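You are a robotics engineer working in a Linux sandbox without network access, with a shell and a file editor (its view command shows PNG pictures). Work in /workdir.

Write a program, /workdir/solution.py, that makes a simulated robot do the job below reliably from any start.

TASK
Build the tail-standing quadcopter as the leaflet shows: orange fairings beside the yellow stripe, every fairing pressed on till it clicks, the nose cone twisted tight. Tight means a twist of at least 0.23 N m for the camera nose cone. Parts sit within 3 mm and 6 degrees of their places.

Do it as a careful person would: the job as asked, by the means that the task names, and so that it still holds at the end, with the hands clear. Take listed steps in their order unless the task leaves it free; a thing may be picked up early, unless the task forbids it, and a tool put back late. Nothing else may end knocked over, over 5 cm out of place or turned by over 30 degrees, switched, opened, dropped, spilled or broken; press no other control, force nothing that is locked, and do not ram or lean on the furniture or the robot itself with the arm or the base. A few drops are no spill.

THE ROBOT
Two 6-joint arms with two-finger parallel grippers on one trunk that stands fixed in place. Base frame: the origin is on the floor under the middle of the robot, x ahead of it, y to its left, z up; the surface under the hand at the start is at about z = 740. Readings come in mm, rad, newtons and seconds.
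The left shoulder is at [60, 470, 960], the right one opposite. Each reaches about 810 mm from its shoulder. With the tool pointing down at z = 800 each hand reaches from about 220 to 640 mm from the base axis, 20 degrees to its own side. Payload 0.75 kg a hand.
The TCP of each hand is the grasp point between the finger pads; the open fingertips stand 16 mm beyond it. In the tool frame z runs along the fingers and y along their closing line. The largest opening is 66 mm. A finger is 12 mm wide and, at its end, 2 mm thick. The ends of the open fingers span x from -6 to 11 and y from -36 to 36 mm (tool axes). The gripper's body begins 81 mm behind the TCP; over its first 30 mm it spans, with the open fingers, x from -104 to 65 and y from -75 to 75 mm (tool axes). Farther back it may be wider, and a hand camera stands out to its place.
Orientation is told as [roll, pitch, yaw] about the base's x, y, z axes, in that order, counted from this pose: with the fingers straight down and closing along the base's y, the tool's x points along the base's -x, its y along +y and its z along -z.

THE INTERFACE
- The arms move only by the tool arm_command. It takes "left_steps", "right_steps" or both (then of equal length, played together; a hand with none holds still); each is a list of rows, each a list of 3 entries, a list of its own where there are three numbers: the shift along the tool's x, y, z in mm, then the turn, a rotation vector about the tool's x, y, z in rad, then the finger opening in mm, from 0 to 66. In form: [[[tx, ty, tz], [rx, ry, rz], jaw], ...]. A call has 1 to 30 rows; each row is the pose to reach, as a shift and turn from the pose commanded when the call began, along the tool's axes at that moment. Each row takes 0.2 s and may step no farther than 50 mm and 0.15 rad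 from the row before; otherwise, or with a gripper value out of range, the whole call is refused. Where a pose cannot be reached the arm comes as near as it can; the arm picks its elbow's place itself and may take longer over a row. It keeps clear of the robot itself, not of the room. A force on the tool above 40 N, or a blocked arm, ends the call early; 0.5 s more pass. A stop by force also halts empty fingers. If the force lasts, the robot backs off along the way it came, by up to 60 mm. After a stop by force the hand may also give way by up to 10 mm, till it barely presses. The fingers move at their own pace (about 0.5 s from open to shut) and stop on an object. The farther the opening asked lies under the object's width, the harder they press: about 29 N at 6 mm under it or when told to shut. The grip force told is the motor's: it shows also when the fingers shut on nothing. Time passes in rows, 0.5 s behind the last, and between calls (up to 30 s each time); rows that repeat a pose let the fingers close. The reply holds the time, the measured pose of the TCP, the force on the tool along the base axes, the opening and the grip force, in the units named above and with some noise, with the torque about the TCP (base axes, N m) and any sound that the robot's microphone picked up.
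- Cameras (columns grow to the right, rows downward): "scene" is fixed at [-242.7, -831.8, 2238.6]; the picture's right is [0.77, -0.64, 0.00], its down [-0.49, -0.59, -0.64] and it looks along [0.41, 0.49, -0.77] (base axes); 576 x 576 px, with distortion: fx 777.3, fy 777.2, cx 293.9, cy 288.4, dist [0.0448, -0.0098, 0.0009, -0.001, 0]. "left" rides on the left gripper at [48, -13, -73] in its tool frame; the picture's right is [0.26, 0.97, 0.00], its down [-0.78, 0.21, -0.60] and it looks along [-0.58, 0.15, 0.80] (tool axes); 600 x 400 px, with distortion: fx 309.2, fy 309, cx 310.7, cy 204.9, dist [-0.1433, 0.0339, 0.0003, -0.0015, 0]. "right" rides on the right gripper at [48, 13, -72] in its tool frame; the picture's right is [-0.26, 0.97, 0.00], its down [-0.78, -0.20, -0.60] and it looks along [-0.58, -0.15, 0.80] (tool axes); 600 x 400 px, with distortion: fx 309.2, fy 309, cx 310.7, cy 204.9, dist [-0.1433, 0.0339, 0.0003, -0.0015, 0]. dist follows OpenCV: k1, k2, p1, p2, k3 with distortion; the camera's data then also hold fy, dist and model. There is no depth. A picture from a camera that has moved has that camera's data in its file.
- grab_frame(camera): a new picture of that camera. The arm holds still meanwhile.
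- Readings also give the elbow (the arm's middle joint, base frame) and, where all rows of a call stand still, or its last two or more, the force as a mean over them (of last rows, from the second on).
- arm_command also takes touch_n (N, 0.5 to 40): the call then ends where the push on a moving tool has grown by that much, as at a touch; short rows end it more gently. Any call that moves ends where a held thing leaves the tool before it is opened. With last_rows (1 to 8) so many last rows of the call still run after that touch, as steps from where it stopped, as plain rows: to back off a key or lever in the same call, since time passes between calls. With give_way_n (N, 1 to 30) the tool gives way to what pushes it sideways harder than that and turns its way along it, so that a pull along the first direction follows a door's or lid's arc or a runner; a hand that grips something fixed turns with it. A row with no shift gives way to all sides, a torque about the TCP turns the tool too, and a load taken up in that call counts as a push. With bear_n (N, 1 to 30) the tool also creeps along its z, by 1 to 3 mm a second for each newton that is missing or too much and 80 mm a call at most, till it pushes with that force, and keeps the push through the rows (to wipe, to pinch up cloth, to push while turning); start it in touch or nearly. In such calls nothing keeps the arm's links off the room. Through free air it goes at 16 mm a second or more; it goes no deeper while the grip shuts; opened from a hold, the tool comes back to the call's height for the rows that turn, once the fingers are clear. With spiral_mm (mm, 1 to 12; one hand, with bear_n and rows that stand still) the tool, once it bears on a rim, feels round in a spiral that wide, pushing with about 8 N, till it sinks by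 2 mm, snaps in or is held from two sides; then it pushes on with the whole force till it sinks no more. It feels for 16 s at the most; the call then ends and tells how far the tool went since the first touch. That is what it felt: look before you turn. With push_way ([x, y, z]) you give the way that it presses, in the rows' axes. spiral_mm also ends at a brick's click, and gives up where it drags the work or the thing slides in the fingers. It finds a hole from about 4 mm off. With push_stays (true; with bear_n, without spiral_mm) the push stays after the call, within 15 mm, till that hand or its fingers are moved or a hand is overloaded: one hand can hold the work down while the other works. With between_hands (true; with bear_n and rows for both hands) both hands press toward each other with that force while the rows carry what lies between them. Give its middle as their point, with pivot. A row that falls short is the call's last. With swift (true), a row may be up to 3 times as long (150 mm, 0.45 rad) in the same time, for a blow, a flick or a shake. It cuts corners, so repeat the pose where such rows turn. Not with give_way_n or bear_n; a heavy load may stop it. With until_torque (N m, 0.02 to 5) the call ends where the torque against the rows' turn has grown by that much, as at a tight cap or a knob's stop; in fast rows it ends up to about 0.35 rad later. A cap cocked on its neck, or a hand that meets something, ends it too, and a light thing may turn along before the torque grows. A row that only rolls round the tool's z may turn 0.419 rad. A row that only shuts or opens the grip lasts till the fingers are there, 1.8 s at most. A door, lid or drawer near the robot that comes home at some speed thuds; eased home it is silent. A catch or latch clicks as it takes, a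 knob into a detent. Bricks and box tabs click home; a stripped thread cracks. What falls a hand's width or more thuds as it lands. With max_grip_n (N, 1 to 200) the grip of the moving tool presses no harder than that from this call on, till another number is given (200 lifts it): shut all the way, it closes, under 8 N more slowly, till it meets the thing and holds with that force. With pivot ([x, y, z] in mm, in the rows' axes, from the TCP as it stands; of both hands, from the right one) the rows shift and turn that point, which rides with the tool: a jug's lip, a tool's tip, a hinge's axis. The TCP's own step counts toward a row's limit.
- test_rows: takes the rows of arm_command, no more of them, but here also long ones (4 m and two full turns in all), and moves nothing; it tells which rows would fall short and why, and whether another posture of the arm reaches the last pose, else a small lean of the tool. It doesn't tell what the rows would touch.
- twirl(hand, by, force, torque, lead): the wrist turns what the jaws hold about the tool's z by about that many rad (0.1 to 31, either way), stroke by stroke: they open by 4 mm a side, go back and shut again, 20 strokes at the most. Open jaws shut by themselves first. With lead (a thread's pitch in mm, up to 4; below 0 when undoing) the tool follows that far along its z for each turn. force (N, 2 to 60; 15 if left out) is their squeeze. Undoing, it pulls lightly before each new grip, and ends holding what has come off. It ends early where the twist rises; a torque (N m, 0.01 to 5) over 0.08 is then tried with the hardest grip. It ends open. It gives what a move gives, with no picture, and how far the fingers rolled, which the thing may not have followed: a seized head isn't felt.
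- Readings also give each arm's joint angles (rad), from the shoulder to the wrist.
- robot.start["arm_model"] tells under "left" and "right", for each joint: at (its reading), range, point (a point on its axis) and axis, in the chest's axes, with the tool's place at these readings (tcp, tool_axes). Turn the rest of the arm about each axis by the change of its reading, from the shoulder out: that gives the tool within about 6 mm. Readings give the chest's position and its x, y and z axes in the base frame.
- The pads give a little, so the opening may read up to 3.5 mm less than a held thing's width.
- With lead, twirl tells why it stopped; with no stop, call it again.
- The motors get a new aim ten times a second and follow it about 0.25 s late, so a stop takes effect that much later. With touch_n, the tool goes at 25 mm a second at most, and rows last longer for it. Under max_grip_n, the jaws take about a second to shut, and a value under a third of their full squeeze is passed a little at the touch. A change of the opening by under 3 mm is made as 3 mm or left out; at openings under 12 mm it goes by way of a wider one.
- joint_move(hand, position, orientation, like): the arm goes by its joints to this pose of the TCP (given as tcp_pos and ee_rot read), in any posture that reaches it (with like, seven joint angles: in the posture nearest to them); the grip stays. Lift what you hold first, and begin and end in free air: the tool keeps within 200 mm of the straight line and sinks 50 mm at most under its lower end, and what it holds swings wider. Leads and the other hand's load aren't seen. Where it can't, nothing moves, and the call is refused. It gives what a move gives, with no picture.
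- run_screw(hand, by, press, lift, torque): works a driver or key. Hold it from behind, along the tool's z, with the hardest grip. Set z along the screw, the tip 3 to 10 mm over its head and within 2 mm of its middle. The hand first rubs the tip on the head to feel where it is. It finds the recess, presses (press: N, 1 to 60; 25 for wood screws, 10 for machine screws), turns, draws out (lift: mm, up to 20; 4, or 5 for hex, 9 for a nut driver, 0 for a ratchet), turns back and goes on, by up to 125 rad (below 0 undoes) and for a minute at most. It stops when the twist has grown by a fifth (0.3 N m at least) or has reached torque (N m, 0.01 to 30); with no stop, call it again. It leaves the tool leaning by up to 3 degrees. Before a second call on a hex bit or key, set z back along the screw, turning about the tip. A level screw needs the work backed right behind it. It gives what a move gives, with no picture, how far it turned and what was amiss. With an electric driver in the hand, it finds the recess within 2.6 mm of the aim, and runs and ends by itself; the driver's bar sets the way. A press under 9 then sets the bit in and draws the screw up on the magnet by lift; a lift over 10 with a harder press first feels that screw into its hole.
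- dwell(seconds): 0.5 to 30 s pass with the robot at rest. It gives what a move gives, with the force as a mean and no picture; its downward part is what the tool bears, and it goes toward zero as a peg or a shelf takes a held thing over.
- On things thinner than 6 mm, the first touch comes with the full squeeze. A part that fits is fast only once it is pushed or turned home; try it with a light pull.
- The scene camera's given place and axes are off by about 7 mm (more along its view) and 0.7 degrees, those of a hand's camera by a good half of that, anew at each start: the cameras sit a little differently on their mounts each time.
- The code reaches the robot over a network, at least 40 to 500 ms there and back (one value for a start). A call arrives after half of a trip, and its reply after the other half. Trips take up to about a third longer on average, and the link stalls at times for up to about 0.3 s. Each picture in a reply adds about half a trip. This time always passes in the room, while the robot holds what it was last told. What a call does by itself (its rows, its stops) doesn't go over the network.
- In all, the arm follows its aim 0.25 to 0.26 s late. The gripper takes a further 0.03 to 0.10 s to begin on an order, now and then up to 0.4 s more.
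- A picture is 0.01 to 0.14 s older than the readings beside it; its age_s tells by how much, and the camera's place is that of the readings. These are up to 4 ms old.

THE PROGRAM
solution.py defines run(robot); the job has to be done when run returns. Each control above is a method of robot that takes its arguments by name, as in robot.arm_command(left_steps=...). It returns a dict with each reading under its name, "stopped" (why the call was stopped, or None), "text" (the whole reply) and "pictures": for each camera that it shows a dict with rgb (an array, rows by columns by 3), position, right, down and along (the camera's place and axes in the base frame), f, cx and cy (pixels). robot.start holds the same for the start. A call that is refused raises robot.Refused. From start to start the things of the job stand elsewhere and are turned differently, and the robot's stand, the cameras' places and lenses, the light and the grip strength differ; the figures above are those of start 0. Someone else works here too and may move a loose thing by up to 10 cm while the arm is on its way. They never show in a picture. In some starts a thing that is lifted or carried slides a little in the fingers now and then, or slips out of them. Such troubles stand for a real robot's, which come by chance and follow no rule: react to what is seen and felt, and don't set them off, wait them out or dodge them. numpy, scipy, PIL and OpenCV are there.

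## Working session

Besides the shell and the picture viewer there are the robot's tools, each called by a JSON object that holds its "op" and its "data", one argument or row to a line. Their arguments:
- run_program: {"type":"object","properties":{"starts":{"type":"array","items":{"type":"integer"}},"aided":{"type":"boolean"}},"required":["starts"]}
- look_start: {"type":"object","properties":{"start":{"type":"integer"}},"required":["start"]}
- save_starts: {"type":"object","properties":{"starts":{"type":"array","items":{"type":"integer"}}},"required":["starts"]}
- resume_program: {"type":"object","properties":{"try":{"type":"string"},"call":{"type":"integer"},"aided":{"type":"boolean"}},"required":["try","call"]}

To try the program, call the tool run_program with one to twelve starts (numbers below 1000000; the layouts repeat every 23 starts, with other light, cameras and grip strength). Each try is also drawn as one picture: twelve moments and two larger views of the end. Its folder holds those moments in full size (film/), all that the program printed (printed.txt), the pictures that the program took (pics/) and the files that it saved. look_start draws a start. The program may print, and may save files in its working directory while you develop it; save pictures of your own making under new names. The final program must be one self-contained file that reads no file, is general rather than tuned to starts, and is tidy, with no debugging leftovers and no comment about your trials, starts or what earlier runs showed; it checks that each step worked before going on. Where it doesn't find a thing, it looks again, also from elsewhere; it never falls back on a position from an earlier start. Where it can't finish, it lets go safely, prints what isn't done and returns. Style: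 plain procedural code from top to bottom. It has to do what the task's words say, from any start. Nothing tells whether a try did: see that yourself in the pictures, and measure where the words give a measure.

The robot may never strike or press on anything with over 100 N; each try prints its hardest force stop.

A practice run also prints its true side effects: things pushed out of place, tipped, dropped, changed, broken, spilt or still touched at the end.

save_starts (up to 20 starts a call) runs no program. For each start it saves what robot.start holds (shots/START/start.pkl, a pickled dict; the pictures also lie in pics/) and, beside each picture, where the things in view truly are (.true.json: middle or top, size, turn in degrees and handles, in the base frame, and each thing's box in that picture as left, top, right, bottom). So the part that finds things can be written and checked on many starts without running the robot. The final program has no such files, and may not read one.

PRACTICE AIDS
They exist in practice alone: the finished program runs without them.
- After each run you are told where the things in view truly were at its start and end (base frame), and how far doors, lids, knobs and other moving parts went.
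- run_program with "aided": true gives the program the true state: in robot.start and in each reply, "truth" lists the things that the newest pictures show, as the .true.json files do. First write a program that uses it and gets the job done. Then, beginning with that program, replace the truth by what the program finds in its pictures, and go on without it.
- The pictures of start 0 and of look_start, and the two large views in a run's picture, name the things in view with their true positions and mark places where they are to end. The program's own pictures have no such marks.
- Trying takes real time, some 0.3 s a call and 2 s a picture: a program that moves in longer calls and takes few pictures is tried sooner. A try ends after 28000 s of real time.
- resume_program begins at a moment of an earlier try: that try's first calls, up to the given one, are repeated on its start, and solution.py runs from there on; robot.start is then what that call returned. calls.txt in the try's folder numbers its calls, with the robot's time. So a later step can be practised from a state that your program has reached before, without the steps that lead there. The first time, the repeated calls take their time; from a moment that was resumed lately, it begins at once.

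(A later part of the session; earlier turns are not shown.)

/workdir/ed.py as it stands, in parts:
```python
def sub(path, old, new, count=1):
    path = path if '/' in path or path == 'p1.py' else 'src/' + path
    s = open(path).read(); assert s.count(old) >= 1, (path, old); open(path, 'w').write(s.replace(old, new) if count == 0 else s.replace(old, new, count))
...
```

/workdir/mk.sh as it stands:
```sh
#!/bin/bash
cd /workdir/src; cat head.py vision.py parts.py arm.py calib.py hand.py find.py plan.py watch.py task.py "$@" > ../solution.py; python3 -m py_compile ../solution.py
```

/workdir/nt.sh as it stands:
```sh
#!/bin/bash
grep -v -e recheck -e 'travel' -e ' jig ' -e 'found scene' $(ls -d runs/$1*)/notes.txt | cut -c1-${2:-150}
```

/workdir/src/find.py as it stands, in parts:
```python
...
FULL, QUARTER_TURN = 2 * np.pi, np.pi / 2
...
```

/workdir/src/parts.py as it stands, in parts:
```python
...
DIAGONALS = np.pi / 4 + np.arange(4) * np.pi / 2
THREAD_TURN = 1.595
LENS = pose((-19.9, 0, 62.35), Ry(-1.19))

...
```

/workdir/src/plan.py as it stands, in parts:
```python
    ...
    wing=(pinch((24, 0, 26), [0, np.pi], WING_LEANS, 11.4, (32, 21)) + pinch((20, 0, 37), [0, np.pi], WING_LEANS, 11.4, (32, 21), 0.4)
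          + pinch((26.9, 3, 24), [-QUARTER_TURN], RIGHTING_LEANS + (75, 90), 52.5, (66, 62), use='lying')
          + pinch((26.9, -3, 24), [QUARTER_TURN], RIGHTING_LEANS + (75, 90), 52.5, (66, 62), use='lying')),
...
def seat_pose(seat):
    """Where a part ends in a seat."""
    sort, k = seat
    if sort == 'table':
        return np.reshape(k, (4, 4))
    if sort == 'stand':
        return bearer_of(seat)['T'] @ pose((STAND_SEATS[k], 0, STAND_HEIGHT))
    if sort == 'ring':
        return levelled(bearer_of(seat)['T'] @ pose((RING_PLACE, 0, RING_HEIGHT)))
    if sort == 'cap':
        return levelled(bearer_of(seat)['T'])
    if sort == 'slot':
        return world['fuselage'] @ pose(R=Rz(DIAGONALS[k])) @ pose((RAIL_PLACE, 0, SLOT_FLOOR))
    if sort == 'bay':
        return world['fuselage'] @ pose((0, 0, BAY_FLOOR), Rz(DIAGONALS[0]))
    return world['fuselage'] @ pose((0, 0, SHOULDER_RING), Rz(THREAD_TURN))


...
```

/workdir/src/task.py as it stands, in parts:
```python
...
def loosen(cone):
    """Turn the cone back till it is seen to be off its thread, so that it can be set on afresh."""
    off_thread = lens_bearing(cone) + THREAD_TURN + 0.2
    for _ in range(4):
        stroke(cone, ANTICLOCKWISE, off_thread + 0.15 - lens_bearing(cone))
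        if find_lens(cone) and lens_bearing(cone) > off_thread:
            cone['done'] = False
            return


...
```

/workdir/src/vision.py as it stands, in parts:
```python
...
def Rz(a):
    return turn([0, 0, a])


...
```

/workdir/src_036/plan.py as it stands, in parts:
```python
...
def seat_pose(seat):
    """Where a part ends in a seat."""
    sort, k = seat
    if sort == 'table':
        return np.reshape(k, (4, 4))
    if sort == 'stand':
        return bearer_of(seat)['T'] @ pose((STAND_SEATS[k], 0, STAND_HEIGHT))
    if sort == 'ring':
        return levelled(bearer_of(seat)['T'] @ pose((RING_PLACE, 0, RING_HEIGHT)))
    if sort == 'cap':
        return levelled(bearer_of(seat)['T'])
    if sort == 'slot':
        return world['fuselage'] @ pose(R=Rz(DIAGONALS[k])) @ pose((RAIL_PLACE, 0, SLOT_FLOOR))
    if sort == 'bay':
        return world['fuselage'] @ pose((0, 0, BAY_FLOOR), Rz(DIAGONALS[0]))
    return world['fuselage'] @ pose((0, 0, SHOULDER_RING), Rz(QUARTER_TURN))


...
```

```bash
cd /workdir && python3 - <<'EOF'
from ed import *
sub('plan.py', "Rz(THREAD_TURN))", "Rz(QUARTER_TURN))")
sub('parts.py', "THREAD_TURN = 1.595\n", "")
sub('task.py', "THREAD_TURN", "QUARTER_TURN")
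EOF
grep -v -e travel -e " jig " runs/042_start168/notes.txt | awk '$1>=332 && $1<=376' | grep -v "recheck \(orange\|cone\|battery\|stand\|leaflet\)" | cut -c1-130; python3 cr.py 4 300 110 042_start168/335:white 356:white 361:white 366:white
```

```text
333 recheck white [-6.1 0.23 0.04 0.00] 1.40 0.89 1.00 1.00
335 recheck white [-0.02 -0.07 -0.12 0.00] 1.87 0.00 0.00 1.00
335 gone white [528.6 -248.5 739.8] 1.87
335 found right white [464.3 -243.3 740.1] [0.00 -0.00 1.0] 1.49 0.83
335 not sighted white
337 CP 6 open 630.30
337 MOVE white right (table,295,-180,0,z1.0) 4.22 12.00 [464.3 -243.3 740.1]
339 recheck white [0.10 -0.5 -0.5 0.00] 1.44 0.94 0.99 1.00
339 recheck white [-0.16 0.3 0.13 -0.00] 0.65 0.76 1.00 0.84
341 recheck white [0.12 -0.07 0.14 0.00] 1.87 0.89 0.97 0.99
344 hover 2 [-0.11 0.01 -1.1]
345 gripped white right 33.00 33.10
347 held white [-0.05 -0.3 -0.3 -0.01 -0.01 -0.00] 0.79 41.27
349 held white [-0.03 0.05 -4.6 -0.01 -0.01 -0.00] 0.92 56.17
356 recheck white [-0.7 -0.3 -0.08 0.00] 1.42 0.97 1.00 1.00
357 CP 6 open 675.40
357 MOVE white left (cap,0) 1.68 56.00 [294.5 -180.6 739.6]
361 recheck white [-2.2 -13.1 1.4 -0.00] 0.84 0.37 1.00 1.00
361 reconsidered white [-4.1 -23.9 18.7 -1.2 -1.4 -1.1]
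361 replan white [-6.2 -36.9 20.1 -1.2 -1.4 -1.1] inf
363 CP 6 open 739.30
363 MOVE white right (table,295,180,0,z1.0) 1.47 56.00 [288.3 -217.6 759.7]
366 recheck white [1.9 15.5 0.05 -0.3] 1.37 0.18 0.90 1.00
366 gone white [288.3 -217.6 759.7] 1.37
366 found right white [294.3 -181.2 739.5] [-0.00 0.00 1.0] 1.93 1.00
366 not sighted white
367 CP 6 open 757.60
367 MOVE white left (cap,0) 1.68 56.00 [294.3 -181.2 739.5]
371 recheck white [-0.9 1.5 -0.21 -0.00] 0.83 0.58 1.00 1.00
373 recheck white [-0.16 -0.5 -0.3 0.00] 0.99 0.68 1.00 1.00
375 hover 1 [-0.4 -0.8 0.16]
376 gripped white left 33.70 32.90
```

View /workdir/v/a.png

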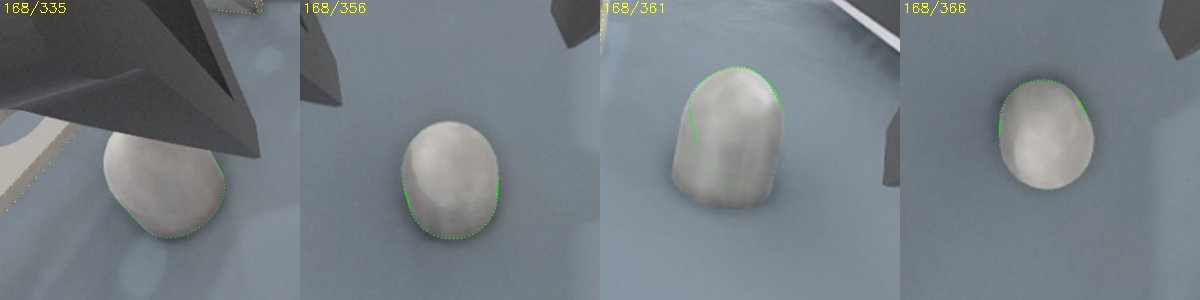

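{"op": "run_program", "data": {
  "starts": [196,201,185,187,193,195,198,200,202,203]
}}

```text
start 196: the program ran to its end; ended at 1197 s after 647 calls; force stops 0; side effects: none; picture: runs/043_start196/film.png
truly, at the start (base frame, mm): wing middle [486.0, 124.0, 772.0], turned 22.0 degrees; wing motor middle [375.0, -211.0, 771.0], turned 33.0 degrees; wing middle [549.0, 213.0, 772.0], turned -8.0 degrees; wing motor middle [404.0, -256.0, 771.0], turned 33.0 degrees; wing middle [532.0, 271.0, 772.0], turned -2.0 degrees; wing motor middle [434.0, -301.0, 771.0], turned 33.0 degrees; wing middle [491.0, 363.0, 772.0], turned -19.0 degrees; wing motor middle [464.0, -346.0, 771.0], turned 33.0 degrees; blue battery middle [644.0, -168.0, 777.0], turned -37.0 degrees; white fairing middle [572.0, -237.0, 761.0], turned 32.0 degrees; white fairing middle [702.0, -325.0, 761.0], turned 29.0 degrees; orange fairing middle [559.0, -118.0, 761.0], turned -15.0 degrees; orange fairing middle [568.0, -331.0, 761.0], turned -25.0 degrees; camera nose cone middle [745.0, -180.0, 778.0], turned -102.0 degrees; motor stand middle [419.0, -278.0, 759.0], turned -57.0 degrees; striped fuselage middle [525.0, 0.0, 812.0], turned -90.0 degrees
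truly, at the end (base frame, mm): wing middle [569.0, 44.0, 838.0], turned 45.0 degrees; wing middle [481.0, 44.0, 838.0], turned 135.0 degrees; wing middle [570.0, -44.0, 838.0], turned -45.0 degrees; wing middle [481.0, -44.0, 838.0], turned -135.0 degrees; white fairing middle [589.0, 64.0, 839.0], turned 42.0 degrees; white fairing middle [589.0, -63.0, 839.0], turned 61.0 degrees; orange fairing middle [462.0, 64.0, 839.0], turned -110.0 degrees; orange fairing middle [462.0, -64.0, 839.0], turned -62.0 degrees; camera nose cone middle [525.0, 0.0, 909.0], turned -88.0 degrees
The quadcopter is built.
real 1239 {'joint_move': 1, 'arm_command': 985, 'grab_frame': 167, 'dwell': 14}
MB 155 cpu 66

start 201: the program ran to its end; ended at 1089 s after 609 calls; force stops 0; side effects: none; picture: runs/043_start201/film.png
truly, at the start (base frame, mm): wing middle [490.0, 37.0, 772.0], turned 20.0 degrees; wing motor middle [385.0, -225.0, 771.0], turned 15.0 degrees; wing middle [528.0, 130.0, 772.0], turned -6.0 degrees; wing motor middle [399.0, -277.0, 771.0], turned 15.0 degrees; wing middle [420.0, 188.0, 772.0], turned -33.0 degrees; wing motor middle [413.0, -329.0, 771.0], turned 15.0 degrees; wing middle [472.0, 291.0, 772.0], turned -5.0 degrees; wing motor middle [427.0, -381.0, 771.0], turned 15.0 degrees; blue battery middle [666.0, -274.0, 777.0], turned -57.0 degrees; white fairing middle [660.0, -210.0, 761.0], turned -25.0 degrees; white fairing middle [635.0, -376.0, 761.0], turned 29.0 degrees; orange fairing middle [600.0, -277.0, 761.0], turned -23.0 degrees; orange fairing middle [529.0, -429.0, 761.0], turned 18.0 degrees; camera nose cone middle [756.0, -320.0, 778.0], turned -62.0 degrees; striped fuselage middle [525.0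, -100.0, 812.0], turned -90.0 degrees; motor stand middle [406.0, -303.0, 759.0], turned -75.0 degrees
truly, at the end (base frame, mm): wing middle [569.0, -55.0, 838.0], turned 44.0 degrees; wing motor middle [589.0, -37.0, 811.0], turned -33.0 degrees; wing middle [569.0, -144.0, 838.0], turned -45.0 degrees; wing motor middle [588.0, -163.0, 811.0], turned -63.0 degrees; wing middle [480.0, -144.0, 838.0], turned -135.0 degrees; wing motor middle [461.0, -35.0, 811.0], turned -75.0 degrees; wing middle [481.0, -55.0, 838.0], turned 135.0 degrees; wing motor middle [461.0, -163.0, 811.0], turned -31.0 degrees; blue battery middle [525.0, -100.0, 858.0], turned -45.0 degrees; white fairing middle [589.0, -36.0, 839.0], turned 137.0 degrees; white fairing middle [588.0, -163.0, 839.0], turned 157.0 degrees; orange fairing middle [461.0, -163.0, 839.0], turned -7.0 degrees; orange fairing middle [462.0, -35.0, 839.0], turned -70.0 degrees; camera nose cone middle [525.0, -100.0, 909.0], turned -90.0 degrees; motor stand middle [404.0, -304.0, 759.0], turned -75.0 degrees
The quadcopter is built.
real 1165 {'joint_move': 5, 'arm_command': 918, 'grab_frame': 158, 'dwell': 14}
MB 154 cpu 61

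start 185: the program ran to its end; ended at 1263 s after 688 calls; force stops 0; side effects: none; picture: runs/043_start185/film.png
truly, at the start (base frame, mm): wing middle [577.0, 123.0, 772.0], turned -33.0 degrees; wing motor middle [320.0, -119.0, 771.0], turned 38.0 degrees; wing middle [485.0, 238.0, 772.0], turned 11.0 degrees; wing motor middle [353.0, -161.0, 771.0], turned 38.0 degrees; wing middle [579.0, 304.0, 772.0], turned -6.0 degrees; wing motor middle [386.0, -204.0, 771.0], turned 38.0 degrees; wing middle [567.0, 390.0, 772.0], turned 41.0 degrees; wing motor middle [419.0, -246.0, 771.0], turned 38.0 degrees; blue battery middle [641.0, -166.0, 777.0], turned -46.0 degrees; white fairing middle [512.0, -232.0, 761.0], turned 28.0 degrees; white fairing middle [647.0, -254.0, 761.0], turned 18.0 degrees; orange fairing middle [511.0, -145.0, 761.0], turned -5.0 degrees; orange fairing middle [514.0, -320.0, 761.0], turned -28.0 degrees; camera nose cone middle [744.0, -196.0, 778.0], turned -64.0 degrees; striped fuselage middle [525.0, 0.0, 812.0], turned -90.0 degrees; motor stand middle [370.0, -182.0, 759.0], turned -52.0 degrees
truly, at the end (base frame, mm): wing middle [570.0, -44.0, 838.0], turned -44.0 degrees; wing middle [570.0, 44.0, 838.0], turned 45.0 degrees; wing middle [481.0, -44.0, 838.0], turned -135.0 degrees; wing middle [481.0, 45.0, 838.0], turned 134.0 degrees; white fairing middle [589.0, 63.0, 839.0], turned -164.0 degrees; white fairing middle [589.0, -63.0, 839.0], turned -9.0 degrees; orange fairing middle [462.0, 64.0, 839.0], turned -118.0 degrees; orange fairing middle [462.0, -64.0, 839.0], turned -55.0 degrees; camera nose cone middle [525.0, 0.0, 909.0], turned -91.0 degrees
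The quadcopter is built.
real 1278 {'joint_move': 1, 'arm_command': 1025, 'grab_frame': 161, 'dwell': 14}
MB 155 cpu 69

start 187: the program ran to its end; ended at 1132 s after 583 calls; force stops 0; side effects: none; picture: runs/043_start187/film.png
truly, at the start (base frame, mm): wing middle [493.0, 62.0, 772.0], turned 19.0 degrees; wing motor middle [502.0, -246.0, 771.0], turned -3.0 degrees; wing middle [552.0, 133.0, 772.0], turned 7.0 degrees; wing motor middle [499.0, -300.0, 771.0], turned -3.0 degrees; wing middle [543.0, 201.0, 772.0], turned 6.0 degrees; wing motor middle [496.0, -354.0, 771.0], turned -3.0 degrees; wing middle [536.0, 310.0, 772.0], turned 7.0 degrees; wing motor middle [494.0, -408.0, 771.0], turned -3.0 degrees; blue battery middle [670.0, -306.0, 777.0], turned -26.0 degrees; white fairing middle [642.0, -232.0, 761.0], turned 27.0 degrees; white fairing middle [604.0, -479.0, 761.0], turned -29.0 degrees; orange fairing middle [594.0, -291.0, 761.0], turned 6.0 degrees; orange fairing middle [637.0, -405.0, 761.0], turned -1.0 degrees; camera nose cone middle [742.0, -315.0, 778.0], turned -84.0 degrees; striped fuselage middle [525.0, -100.0, 812.0], turned -90.0 degrees; motor stand middle [498.0, -327.0, 759.0], turned -93.0 degrees
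truly, at the end (base frame, mm): wing middle [570.0, -56.0, 838.0], turned 44.0 degrees; wing motor middle [589.0, -37.0, 811.0], turned -32.0 degrees; wing middle [569.0, -144.0, 838.0], turned -45.0 degrees; wing motor middle [588.0, -164.0, 811.0], turned 7.0 degrees; wing middle [480.0, -144.0, 838.0], turned -136.0 degrees; wing motor middle [462.0, -36.0, 811.0], turned -2.0 degrees; wing middle [481.0, -55.0, 838.0], turned 135.0 degrees; wing motor middle [461.0, -163.0, 811.0], turned -42.0 degrees; blue battery middle [525.0, -100.0, 858.0], turned 44.0 degrees; white fairing middle [588.0, -164.0, 839.0], turned 91.0 degrees; white fairing middle [590.0, -37.0, 839.0], turned -179.0 degrees; orange fairing middle [462.0, -36.0, 839.0], turned -77.0 degrees; orange fairing middle [461.0, -163.0, 839.0], turned 79.0 degrees; camera nose cone middle [525.0, -100.0, 909.0], turned -90.0 degrees
The quadcopter is built.
real 1144 {'joint_move': 2, 'arm_command': 888, 'grab_frame': 170, 'dwell': 16}
MB 155 cpu 59

start 193: the program ran to its end; ended at 1573 s after 688 calls; force stops 0; side effects: none; picture: runs/043_start193/film.png
truly, at the start (base frame, mm): wing middle [547.0, 124.0, 772.0], turned -3.0 degrees; wing motor middle [347.0, -91.0, 771.0], turned 18.0 degrees; wing middle [634.0, 211.0, 772.0], turned -13.0 degrees; wing motor middle [363.0, -142.0, 771.0], turned 18.0 degrees; wing middle [554.0, 297.0, 772.0], turned 14.0 degrees; wing motor middle [380.0, -194.0, 771.0], turned 18.0 degrees; wing middle [516.0, 413.0, 772.0], turned 26.0 degrees; wing motor middle [396.0, -245.0, 771.0], turned 18.0 degrees; blue battery middle [685.0, -176.0, 777.0], turned -63.0 degrees; white fairing middle [470.0, -224.0, 761.0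], turned 1.0 degrees; white fairing middle [590.0, -372.0, 761.0], turned 9.0 degrees; orange fairing middle [645.0, -105.0, 761.0], turned 7.0 degrees; orange fairing middle [540.0, -293.0, 761.0], turned 15.0 degrees; camera nose cone middle [683.0, -249.0, 778.0], turned -107.0 degrees; motor stand middle [371.0, -168.0, 759.0], turned -72.0 degrees; striped fuselage middle [525.0, 0.0, 812.0], turned -90.0 degrees
truly, at the end (base frame, mm): wing middle [481.0, 45.0, 838.0], turned 135.0 degrees; wing middle [481.0, -44.0, 838.0], turned -135.0 degrees; wing middle [570.0, -44.0, 838.0], turned -44.0 degrees; wing middle [570.0, 44.0, 838.0], turned 44.0 degrees; wing motor middle [462.0, -63.0, 811.0], turned -37.0 degrees; white fairing middle [590.0, 63.0, 839.0], turned 130.0 degrees; white fairing middle [589.0, -63.0, 839.0], turned -7.0 degrees; orange fairing middle [462.0, -64.0, 839.0], turned 43.0 degrees; orange fairing middle [462.0, 64.0, 839.0], turned -90.0 degrees; camera nose cone middle [525.0, 0.0, 909.0], turned -92.0 degrees
The quadcopter is built.
real 1452 {'joint_move': 2, 'arm_command': 1149, 'grab_frame': 196, 'dwell': 19}
MB 154 cpu 79

start 195: the program ran to its end; ended at 1132 s after 637 calls; force stops 0; side effects: none; picture: runs/043_start195/film.png
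truly, at the start (base frame, mm): wing middle [521.0, 138.0, 772.0], turned -27.0 degrees; wing motor middle [466.0, -140.0, 771.0], turned 6.0 degrees; wing middle [490.0, 229.0, 772.0], turned -7.0 degrees; wing motor middle [472.0, -194.0, 771.0], turned 6.0 degrees; wing middle [511.0, 310.0, 772.0], turned -7.0 degrees; wing motor middle [478.0, -248.0, 771.0], turned 6.0 degrees; wing middle [561.0, 397.0, 772.0], turned -10.0 degrees; wing motor middle [484.0, -301.0, 771.0], turned 6.0 degrees; blue battery middle [674.0, -160.0, 777.0], turned -42.0 degrees; white fairing middle [595.0, -237.0, 761.0], turned 22.0 degrees; white fairing middle [651.0, -359.0, 761.0], turned -31.0 degrees; orange fairing middle [607.0, -154.0, 761.0], turned -22.0 degrees; orange fairing middle [555.0, -311.0, 761.0], turned -17.0 degrees; camera nose cone middle [668.0, -280.0, 778.0], turned -87.0 degrees; striped fuselage middle [525.0, 0.0, 812.0], turned -90.0 degrees; motor stand middle [475.0, -221.0, 759.0], turned -84.0 degrees
truly, at the end (base frame, mm): wing middle [570.0, 44.0, 838.0], turned 44.0 degrees; wing motor middle [590.0, 63.0, 811.0], turned -36.0 degrees; wing middle [570.0, -44.0, 838.0], turned -45.0 degrees; wing motor middle [589.0, -63.0, 811.0], turned 97.0 degrees; wing middle [481.0, 45.0, 838.0], turned 134.0 degrees; wing middle [481.0, -44.0, 838.0], turned -135.0 degrees; white fairing middle [590.0, 63.0, 839.0], turned -165.0 degrees; white fairing middle [589.0, -63.0, 839.0], turned -23.0 degrees; orange fairing middle [462.0, 64.0, 839.0], turned -80.0 degrees; orange fairing middle [461.0, -63.0, 839.0], turned 41.0 degrees; camera nose cone middle [525.0, 0.0, 909.0], turned -89.0 degrees
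The quadcopter is built.
real 1153 {'joint_move': 1, 'arm_command': 898, 'grab_frame': 166, 'dwell': 12}
MB 157 cpu 69

start 198: the program ran to its end; ended at 1814 s after 973 calls; force stops 0; side effects: none; picture: runs/043_start198/film.png
truly, at the start (base frame, mm): wing middle [561.0, 143.0, 772.0], turned -37.0 degrees; wing motor middle [350.0, -181.0, 771.0], turned 16.0 degrees; wing middle [533.0, 235.0, 772.0], turned 3.0 degrees; wing motor middle [364.0, -233.0, 771.0], turned 16.0 degrees; wing middle [586.0, 304.0, 772.0], turned 1.0 degrees; wing motor middle [379.0, -285.0, 771.0], turned 16.0 degrees; wing middle [464.0, 321.0, 772.0], turned 32.0 degrees; wing motor middle [393.0, -337.0, 771.0], turned 16.0 degrees; blue battery middle [697.0, -188.0, 777.0], turned -61.0 degrees; white fairing middle [590.0, -225.0, 761.0], turned 7.0 degrees; white fairing middle [485.0, -330.0, 761.0], turned -18.0 degrees; orange fairing middle [525.0, -182.0, 761.0], turned 4.0 degrees; orange fairing middle [571.0, -326.0, 761.0], turned -30.0 degrees; camera nose cone middle [664.0, -285.0, 778.0], turned -120.0 degrees; motor stand middle [371.0, -259.0, 759.0], turned -74.0 degrees; striped fuselage middle [525.0, 0.0, 812.0], turned -90.0 degrees
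truly, at the end (base frame, mm): wing middle [481.0, -45.0, 838.0], turned -135.0 degrees; wing middle [569.0, -45.0, 838.0], turned -44.0 degrees; wing motor middle [589.0, -64.0, 811.0], turned 75.0 degrees; wing middle [481.0, 44.0, 838.0], turned 135.0 degrees; wing middle [569.0, 43.0, 838.0], turned 45.0 degrees; wing motor middle [462.0, -64.0, 811.0], turned 109.0 degrees; white fairing middle [589.0, 63.0, 839.0], turned 54.0 degrees; white fairing middle [589.0, -64.0, 839.0], turned -40.0 degrees; orange fairing middle [461.0, -64.0, 839.0], turned 86.0 degrees; orange fairing middle [461.0, 63.0, 839.0], turned -135.0 degrees; camera nose cone middle [530.0, -9.0, 912.0], turned -53.0 degrees; motor stand middle [371.0, -258.0, 759.0], turned -74.0 degrees
Not done: nose cone twisted tight
real 1887 {'joint_move': 2, 'arm_command': 1539, 'grab_frame': 231, 'dwell': 18}
MB 152 cpu 90

start 200: the program ran to its end; ended at 1183 s after 597 calls; force stops 0; side effects: none; picture: runs/043_start200/film.png
truly, at the start (base frame, mm): wing middle [420.0, 103.0, 772.0], turned -12.0 degrees; wing motor middle [428.0, -108.0, 771.0], turned 17.0 degrees; wing middle [552.0, 138.0, 772.0], turned -2.0 degrees; wing motor middle [443.0, -160.0, 771.0], turned 17.0 degrees; wing middle [503.0, 277.0, 772.0], turned -18.0 degrees; wing motor middle [459.0, -212.0, 771.0], turned 17.0 degrees; wing middle [498.0, 412.0, 772.0], turned -24.0 degrees; wing motor middle [475.0, -263.0, 771.0], turned 17.0 degrees; blue battery middle [638.0, -130.0, 777.0], turned -70.0 degrees; white fairing middle [650.0, -237.0, 761.0], turned 8.0 degrees; white fairing middle [579.0, -232.0, 761.0], turned -38.0 degrees; orange fairing middle [577.0, -146.0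, 761.0], turned -3.0 degrees; orange fairing middle [587.0, -302.0, 761.0], turned 1.0 degrees; camera nose cone middle [753.0, -171.0, 778.0], turned -65.0 degrees; striped fuselage middle [525.0, 0.0, 812.0], turned -90.0 degrees; motor stand middle [451.0, -186.0, 759.0], turned -73.0 degrees
truly, at the end (base frame, mm): wing middle [481.0, 44.0, 838.0], turned 136.0 degrees; wing middle [570.0, 44.0, 838.0], turned 45.0 degrees; wing middle [481.0, -44.0, 838.0], turned -135.0 degrees; wing motor middle [461.0, -63.0, 811.0], turned 116.0 degrees; white fairing middle [589.0, -63.0, 839.0], turned 118.0 degrees; white fairing middle [589.0, 63.0, 839.0], turned 1.0 degrees; orange fairing middle [461.0, 63.0, 839.0], turned -84.0 degrees; orange fairing middle [461.0, -63.0, 839.0], turned 14.0 degrees; camera nose cone middle [525.0, 0.0, 909.0], turned -90.0 degrees
The quadcopter is built.
real 1172 {'joint_move': 2, 'arm_command': 922, 'grab_frame': 156, 'dwell': 14}
MB 155 cpu 67

start 202: the program ran to its end; ended at 1168 s after 625 calls; force stops 0; side effects: none; picture: runs/043_start202/film.png
truly, at the start (base frame, mm): wing middle [569.0, 132.0, 772.0], turned -36.0 degrees; wing motor middle [421.0, -115.0, 771.0], turned 25.0 degrees; wing middle [457.0, 219.0, 772.0], turned -16.0 degrees; wing middle [569.0, 292.0, 772.0], turned 17.0 degrees; wing motor middle [468.0, -212.0, 771.0], turned 25.0 degrees; wing middle [474.0, 384.0, 772.0], turned -2.0 degrees; wing motor middle [491.0, -261.0, 771.0], turned 25.0 degrees; blue battery middle [651.0, -208.0, 777.0], turned -18.0 degrees; white fairing middle [570.0, -242.0, 761.0], turned 14.0 degrees; white fairing middle [682.0, -346.0, 761.0], turned -31.0 degrees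; orange fairing middle [617.0, -142.0, 761.0], turned -4.0 degrees; orange fairing middle [605.0, -318.0, 761.0], turned 22.0 degrees; camera nose cone middle [763.0, -230.0, 778.0], turned -97.0 degrees; striped fuselage middle [525.0, 0.0, 812.0], turned -90.0 degrees; motor stand middle [456.0, -188.0, 759.0], turned -65.0 degrees
truly, at the end (base frame, mm): wing middle [481.0, 45.0, 838.0], turned 134.0 degrees; wing motor middle [589.0, 63.0, 811.0], turned -32.0 degrees; wing middle [570.0, 44.0, 838.0], turned 45.0 degrees; wing middle [569.0, -45.0, 838.0], turned -46.0 degrees; wing middle [481.0, -44.0, 838.0], turned -135.0 degrees; white fairing middle [589.0, 63.0, 839.0], turned 179.0 degrees; white fairing middle [588.0, -64.0, 839.0], turned -10.0 degrees; orange fairing middle [461.0, -63.0, 839.0], turned 17.0 degrees; orange fairing middle [462.0, 64.0, 839.0], turned -77.0 degrees; camera nose cone middle [525.0, 0.0, 909.0], turned -90.0 degrees
The quadcopter is built.
real 1213 {'joint_move': 1, 'arm_command': 957, 'grab_frame': 164, 'dwell': 17}
MB 155 cpu 67

start 203: the program ran to its end; ended at 1464 s after 697 calls; force stops 0; side effects: none; picture: runs/043_start203/film.png
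truly, at the start (base frame, mm): wing middle [540.0, 142.0, 772.0], turned -24.0 degrees; wing motor middle [472.0, -132.0, 771.0], turned -7.0 degrees; wing middle [432.0, 229.0, 772.0], turned 12.0 degrees; wing motor middle [465.0, -186.0, 771.0], turned -7.0 degrees; wing middle [567.0, 230.0, 772.0], turned 8.0 degrees; wing motor middle [458.0, -239.0, 771.0], turned -7.0 degrees; wing middle [667.0, 369.0, 772.0], turned -7.0 degrees; wing motor middle [451.0, -293.0, 771.0], turned -7.0 degrees; blue battery middle [690.0, -186.0, 777.0], turned -17.0 degrees; white fairing middle [581.0, -235.0, 761.0], turned 30.0 degrees; white fairing middle [707.0, -354.0, 761.0], turned -6.0 degrees; orange fairing middle [577.0, -131.0, 761.0], turned 2.0 degrees; orange fairing middle [565.0, -333.0, 761.0], turned 27.0 degrees; camera nose cone middle [736.0, -257.0, 778.0], turned -90.0 degrees; striped fuselage middle [525.0, 0.0, 812.0], turned -90.0 degrees; motor stand middle [461.0, -213.0, 759.0], turned -97.0 degrees
truly, at the end (base frame, mm): wing middle [569.0, -44.0, 838.0], turned -45.0 degrees; wing middle [481.0, 45.0, 838.0], turned 135.0 degrees; wing middle [570.0, 44.0, 838.0], turned 45.0 degrees; wing middle [481.0, -44.0, 838.0], turned -135.0 degrees; wing motor middle [461.0, -63.0, 811.0], turned 82.0 degrees; blue battery middle [525.0, 0.0, 858.0], turned 45.0 degrees; white fairing middle [589.0, 63.0, 839.0], turned 58.0 degrees; white fairing middle [588.0, -64.0, 839.0], turned 22.0 degrees; orange fairing middle [462.0, 64.0, 839.0], turned 27.0 degrees; orange fairing middle [461.0, -63.0, 839.0], turned -4.0 degrees; camera nose cone middle [525.0, 0.0, 909.0], turned -91.0 degrees
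The quadcopter is built.
real 1444 {'joint_move': 2, 'arm_command': 1133, 'grab_frame': 204, 'dwell': 21}
MB 156 cpu 74
```

```bash
cd /workdir; ps aux | grep -v grep | grep -E "memlog|while|sleep" ; ./nt.sh 043_start198 | tail -90
```

```text
agent     4902  0.0  0.0   7696  3372 ?        S    08:30   0:00 sleep 30
828 stroke left 0.89 -14.58 131.42
830 seated cone (nose,0) [-0.24 -0.24 -0.6 -1.8] 0.51 0.93 0.76
830 lens True -15.23 0.96
832 seated cone (nose,0) [-0.3 -0.5 -0.18 -1.8] 0.57 0.91 0.79
834 seated cone (nose,0) [-0.3 -0.16 -0.05 -1.8] 0.55 0.97 0.80
838 hover 3 [-0.09 -0.3 -0.00]
840 twist 4.00 -0.38 
841 twist 9.02 -0.36 
842 twist 13.36 -0.33 
843 twist 18.11 -0.25 
844 twist 22.55 -0.24 
845 twist 27.41 -0.10 
846 twist 31.93 -0.10 
847 twist 36.71 -0.16 
848 twist 40.87 -0.16 
849 twist 45.50 -0.15 
850 twist 50.24 -0.19 
851 twist 54.92 -0.20 
852 twist 59.45 -0.13 
856 seated cone (nose,0) [-1.7 -0.5 1.1 -0.7] 0.55 0.92 0.83
856 stroke left 0.00 49.10 132.49
859 seated cone (nose,0) [-0.5 -1.0 1.5 -0.8] 0.80 0.87 0.82
859 lens True 43.53 0.96
862 seated cone (nose,0) [-0.4 -1.0 1.5 -0.8] 0.74 0.91 0.84
864 seated cone (nose,0) [-0.6 -0.5 1.8 -0.8] 0.82 0.99 0.84
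867 hover 2 [0.06 0.7 -0.16]
869 twist 4.41 -0.12 
870 twist 9.21 -0.12 
871 twist 13.67 -0.15 
872 twist 18.18 -0.17 
873 twist 22.81 -0.10 
874 twist 27.42 -0.13 
875 twist 32.00 -0.08 
876 twist 36.40 -0.13 
877 twist 41.17 -0.13 
878 twist 45.80 -0.12 
879 twist 50.54 -0.16 
883 seated cone (nose,0) [-2.2 0.5 2.2 0.03] 0.30 0.88 0.86
885 seated cone (nose,0) [-0.9 0.12 0.8 0.04] 0.11 0.81 0.83
887 seated cone (nose,0) [-0.06 -0.08 2.6 0.04] 0.23 0.92 0.83
889 seated cone (nose,0) [-1.4 -0.3 1.0 0.3] 0.43 0.90 0.85
889 stroke left 0.00 106.56 132.41
892 seated cone (nose,0) [-0.6 -0.4 1.1 0.3] 0.20 0.83 0.80
894 seated cone (nose,0) [-1.5 -1.0 -0.06 0.3] 0.18 0.81 0.78
896 seated cone (nose,0) [-0.9 -1.0 0.3 0.3] 0.20 0.85 0.79
899 seated cone (nose,0) [-0.9 0.4 0.4 0.22] 0.20 0.81 0.80
899 not sighted cone
903 seated cone (nose,0) [-0.9 -0.6 0.5 0.3] 0.18 0.77 0.78
905 seated cone (nose,0) [-1.1 -1.0 0.16 0.3] 0.20 0.79 0.79
907 seated cone (nose,0) [-1.3 -0.8 0.4 0.25] 0.17 0.82 0.80
910 seated cone (nose,0) [-1.0 0.3 0.4 0.3] 0.20 0.86 0.80
910 not sighted cone
914 seated cone (nose,0) [-0.9 -0.4 0.4 0.20] 0.20 0.85 0.79
916 seated cone (nose,0) [-1.5 -1.0 0.07 0.3] 0.20 0.80 0.79
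918 seated cone (nose,0) [-1.7 -1.3 0.04 0.25] 0.18 0.90 0.79
921 seated cone (nose,0) [1.0 1.0 6.4 0.06] 0.52 0.97 0.92
923 seated cone (nose,0) [1.2 1.9 7.2 0.05] 0.35 0.93 0.91
926 hover 2 [1.0 0.7 -0.5]
928 twist -4.50 0.14 
929 twist -8.91 0.12 
930 twist -13.57 0.07 
931 twist -18.19 0.16 
932 twist -22.78 0.12 
933 twist -27.26 0.13 
934 twist -31.93 0.13 
935 twist -36.63 0.11 
936 twist -41.07 0.02 
937 twist -45.47 0.17 
938 twist -50.28 0.17 
939 twist -54.89 0.18 
940 twist -59.64 0.17 
944 seated cone (nose,0) [1.5 -0.6 6.3 -1.0] 0.25 0.87 0.90
946 seated cone (nose,0) [-0.6 -0.24 6.1 -0.6] 0.24 0.92 0.91
948 seated cone (nose,0) [-0.3 0.3 5.0 -0.9] 0.13 0.92 0.89
950 seated cone (nose,0) [0.9 2.3 6.2 -1.0] 0.22 0.86 0.92
950 stroke left 0.18 33.52 137.80
953 seated cone (nose,0) [1.7 0.6 5.8 -1.0] 0.05 0.80 0.85
953 not sighted cone
956 seated cone (nose,0) [1.6 0.6 5.7 -1.0] 0.05 0.81 0.85
956 not sighted cone
959 seated cone (nose,0) [1.5 0.7 6.1 -1.0] 0.05 0.73 0.87
959 not sighted cone
962 seated cone (nose,0) [1.1 0.9 6.4 -0.9] 0.04 0.73 0.87
962 not sighted cone
965 seated cone (nose,0) [1.5 0.7 6.0 -1.0] 0.06 0.78 0.86
965 not sighted cone
968 seated cone (nose,0) [1.3 0.8 6.1 -1.0] 0.05 0.83 0.87
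968 not sighted cone
971 seated cone (nose,0) [1.5 0.6 5.8 -1.0] 0.05 0.75 0.85
971 not sighted cone
```

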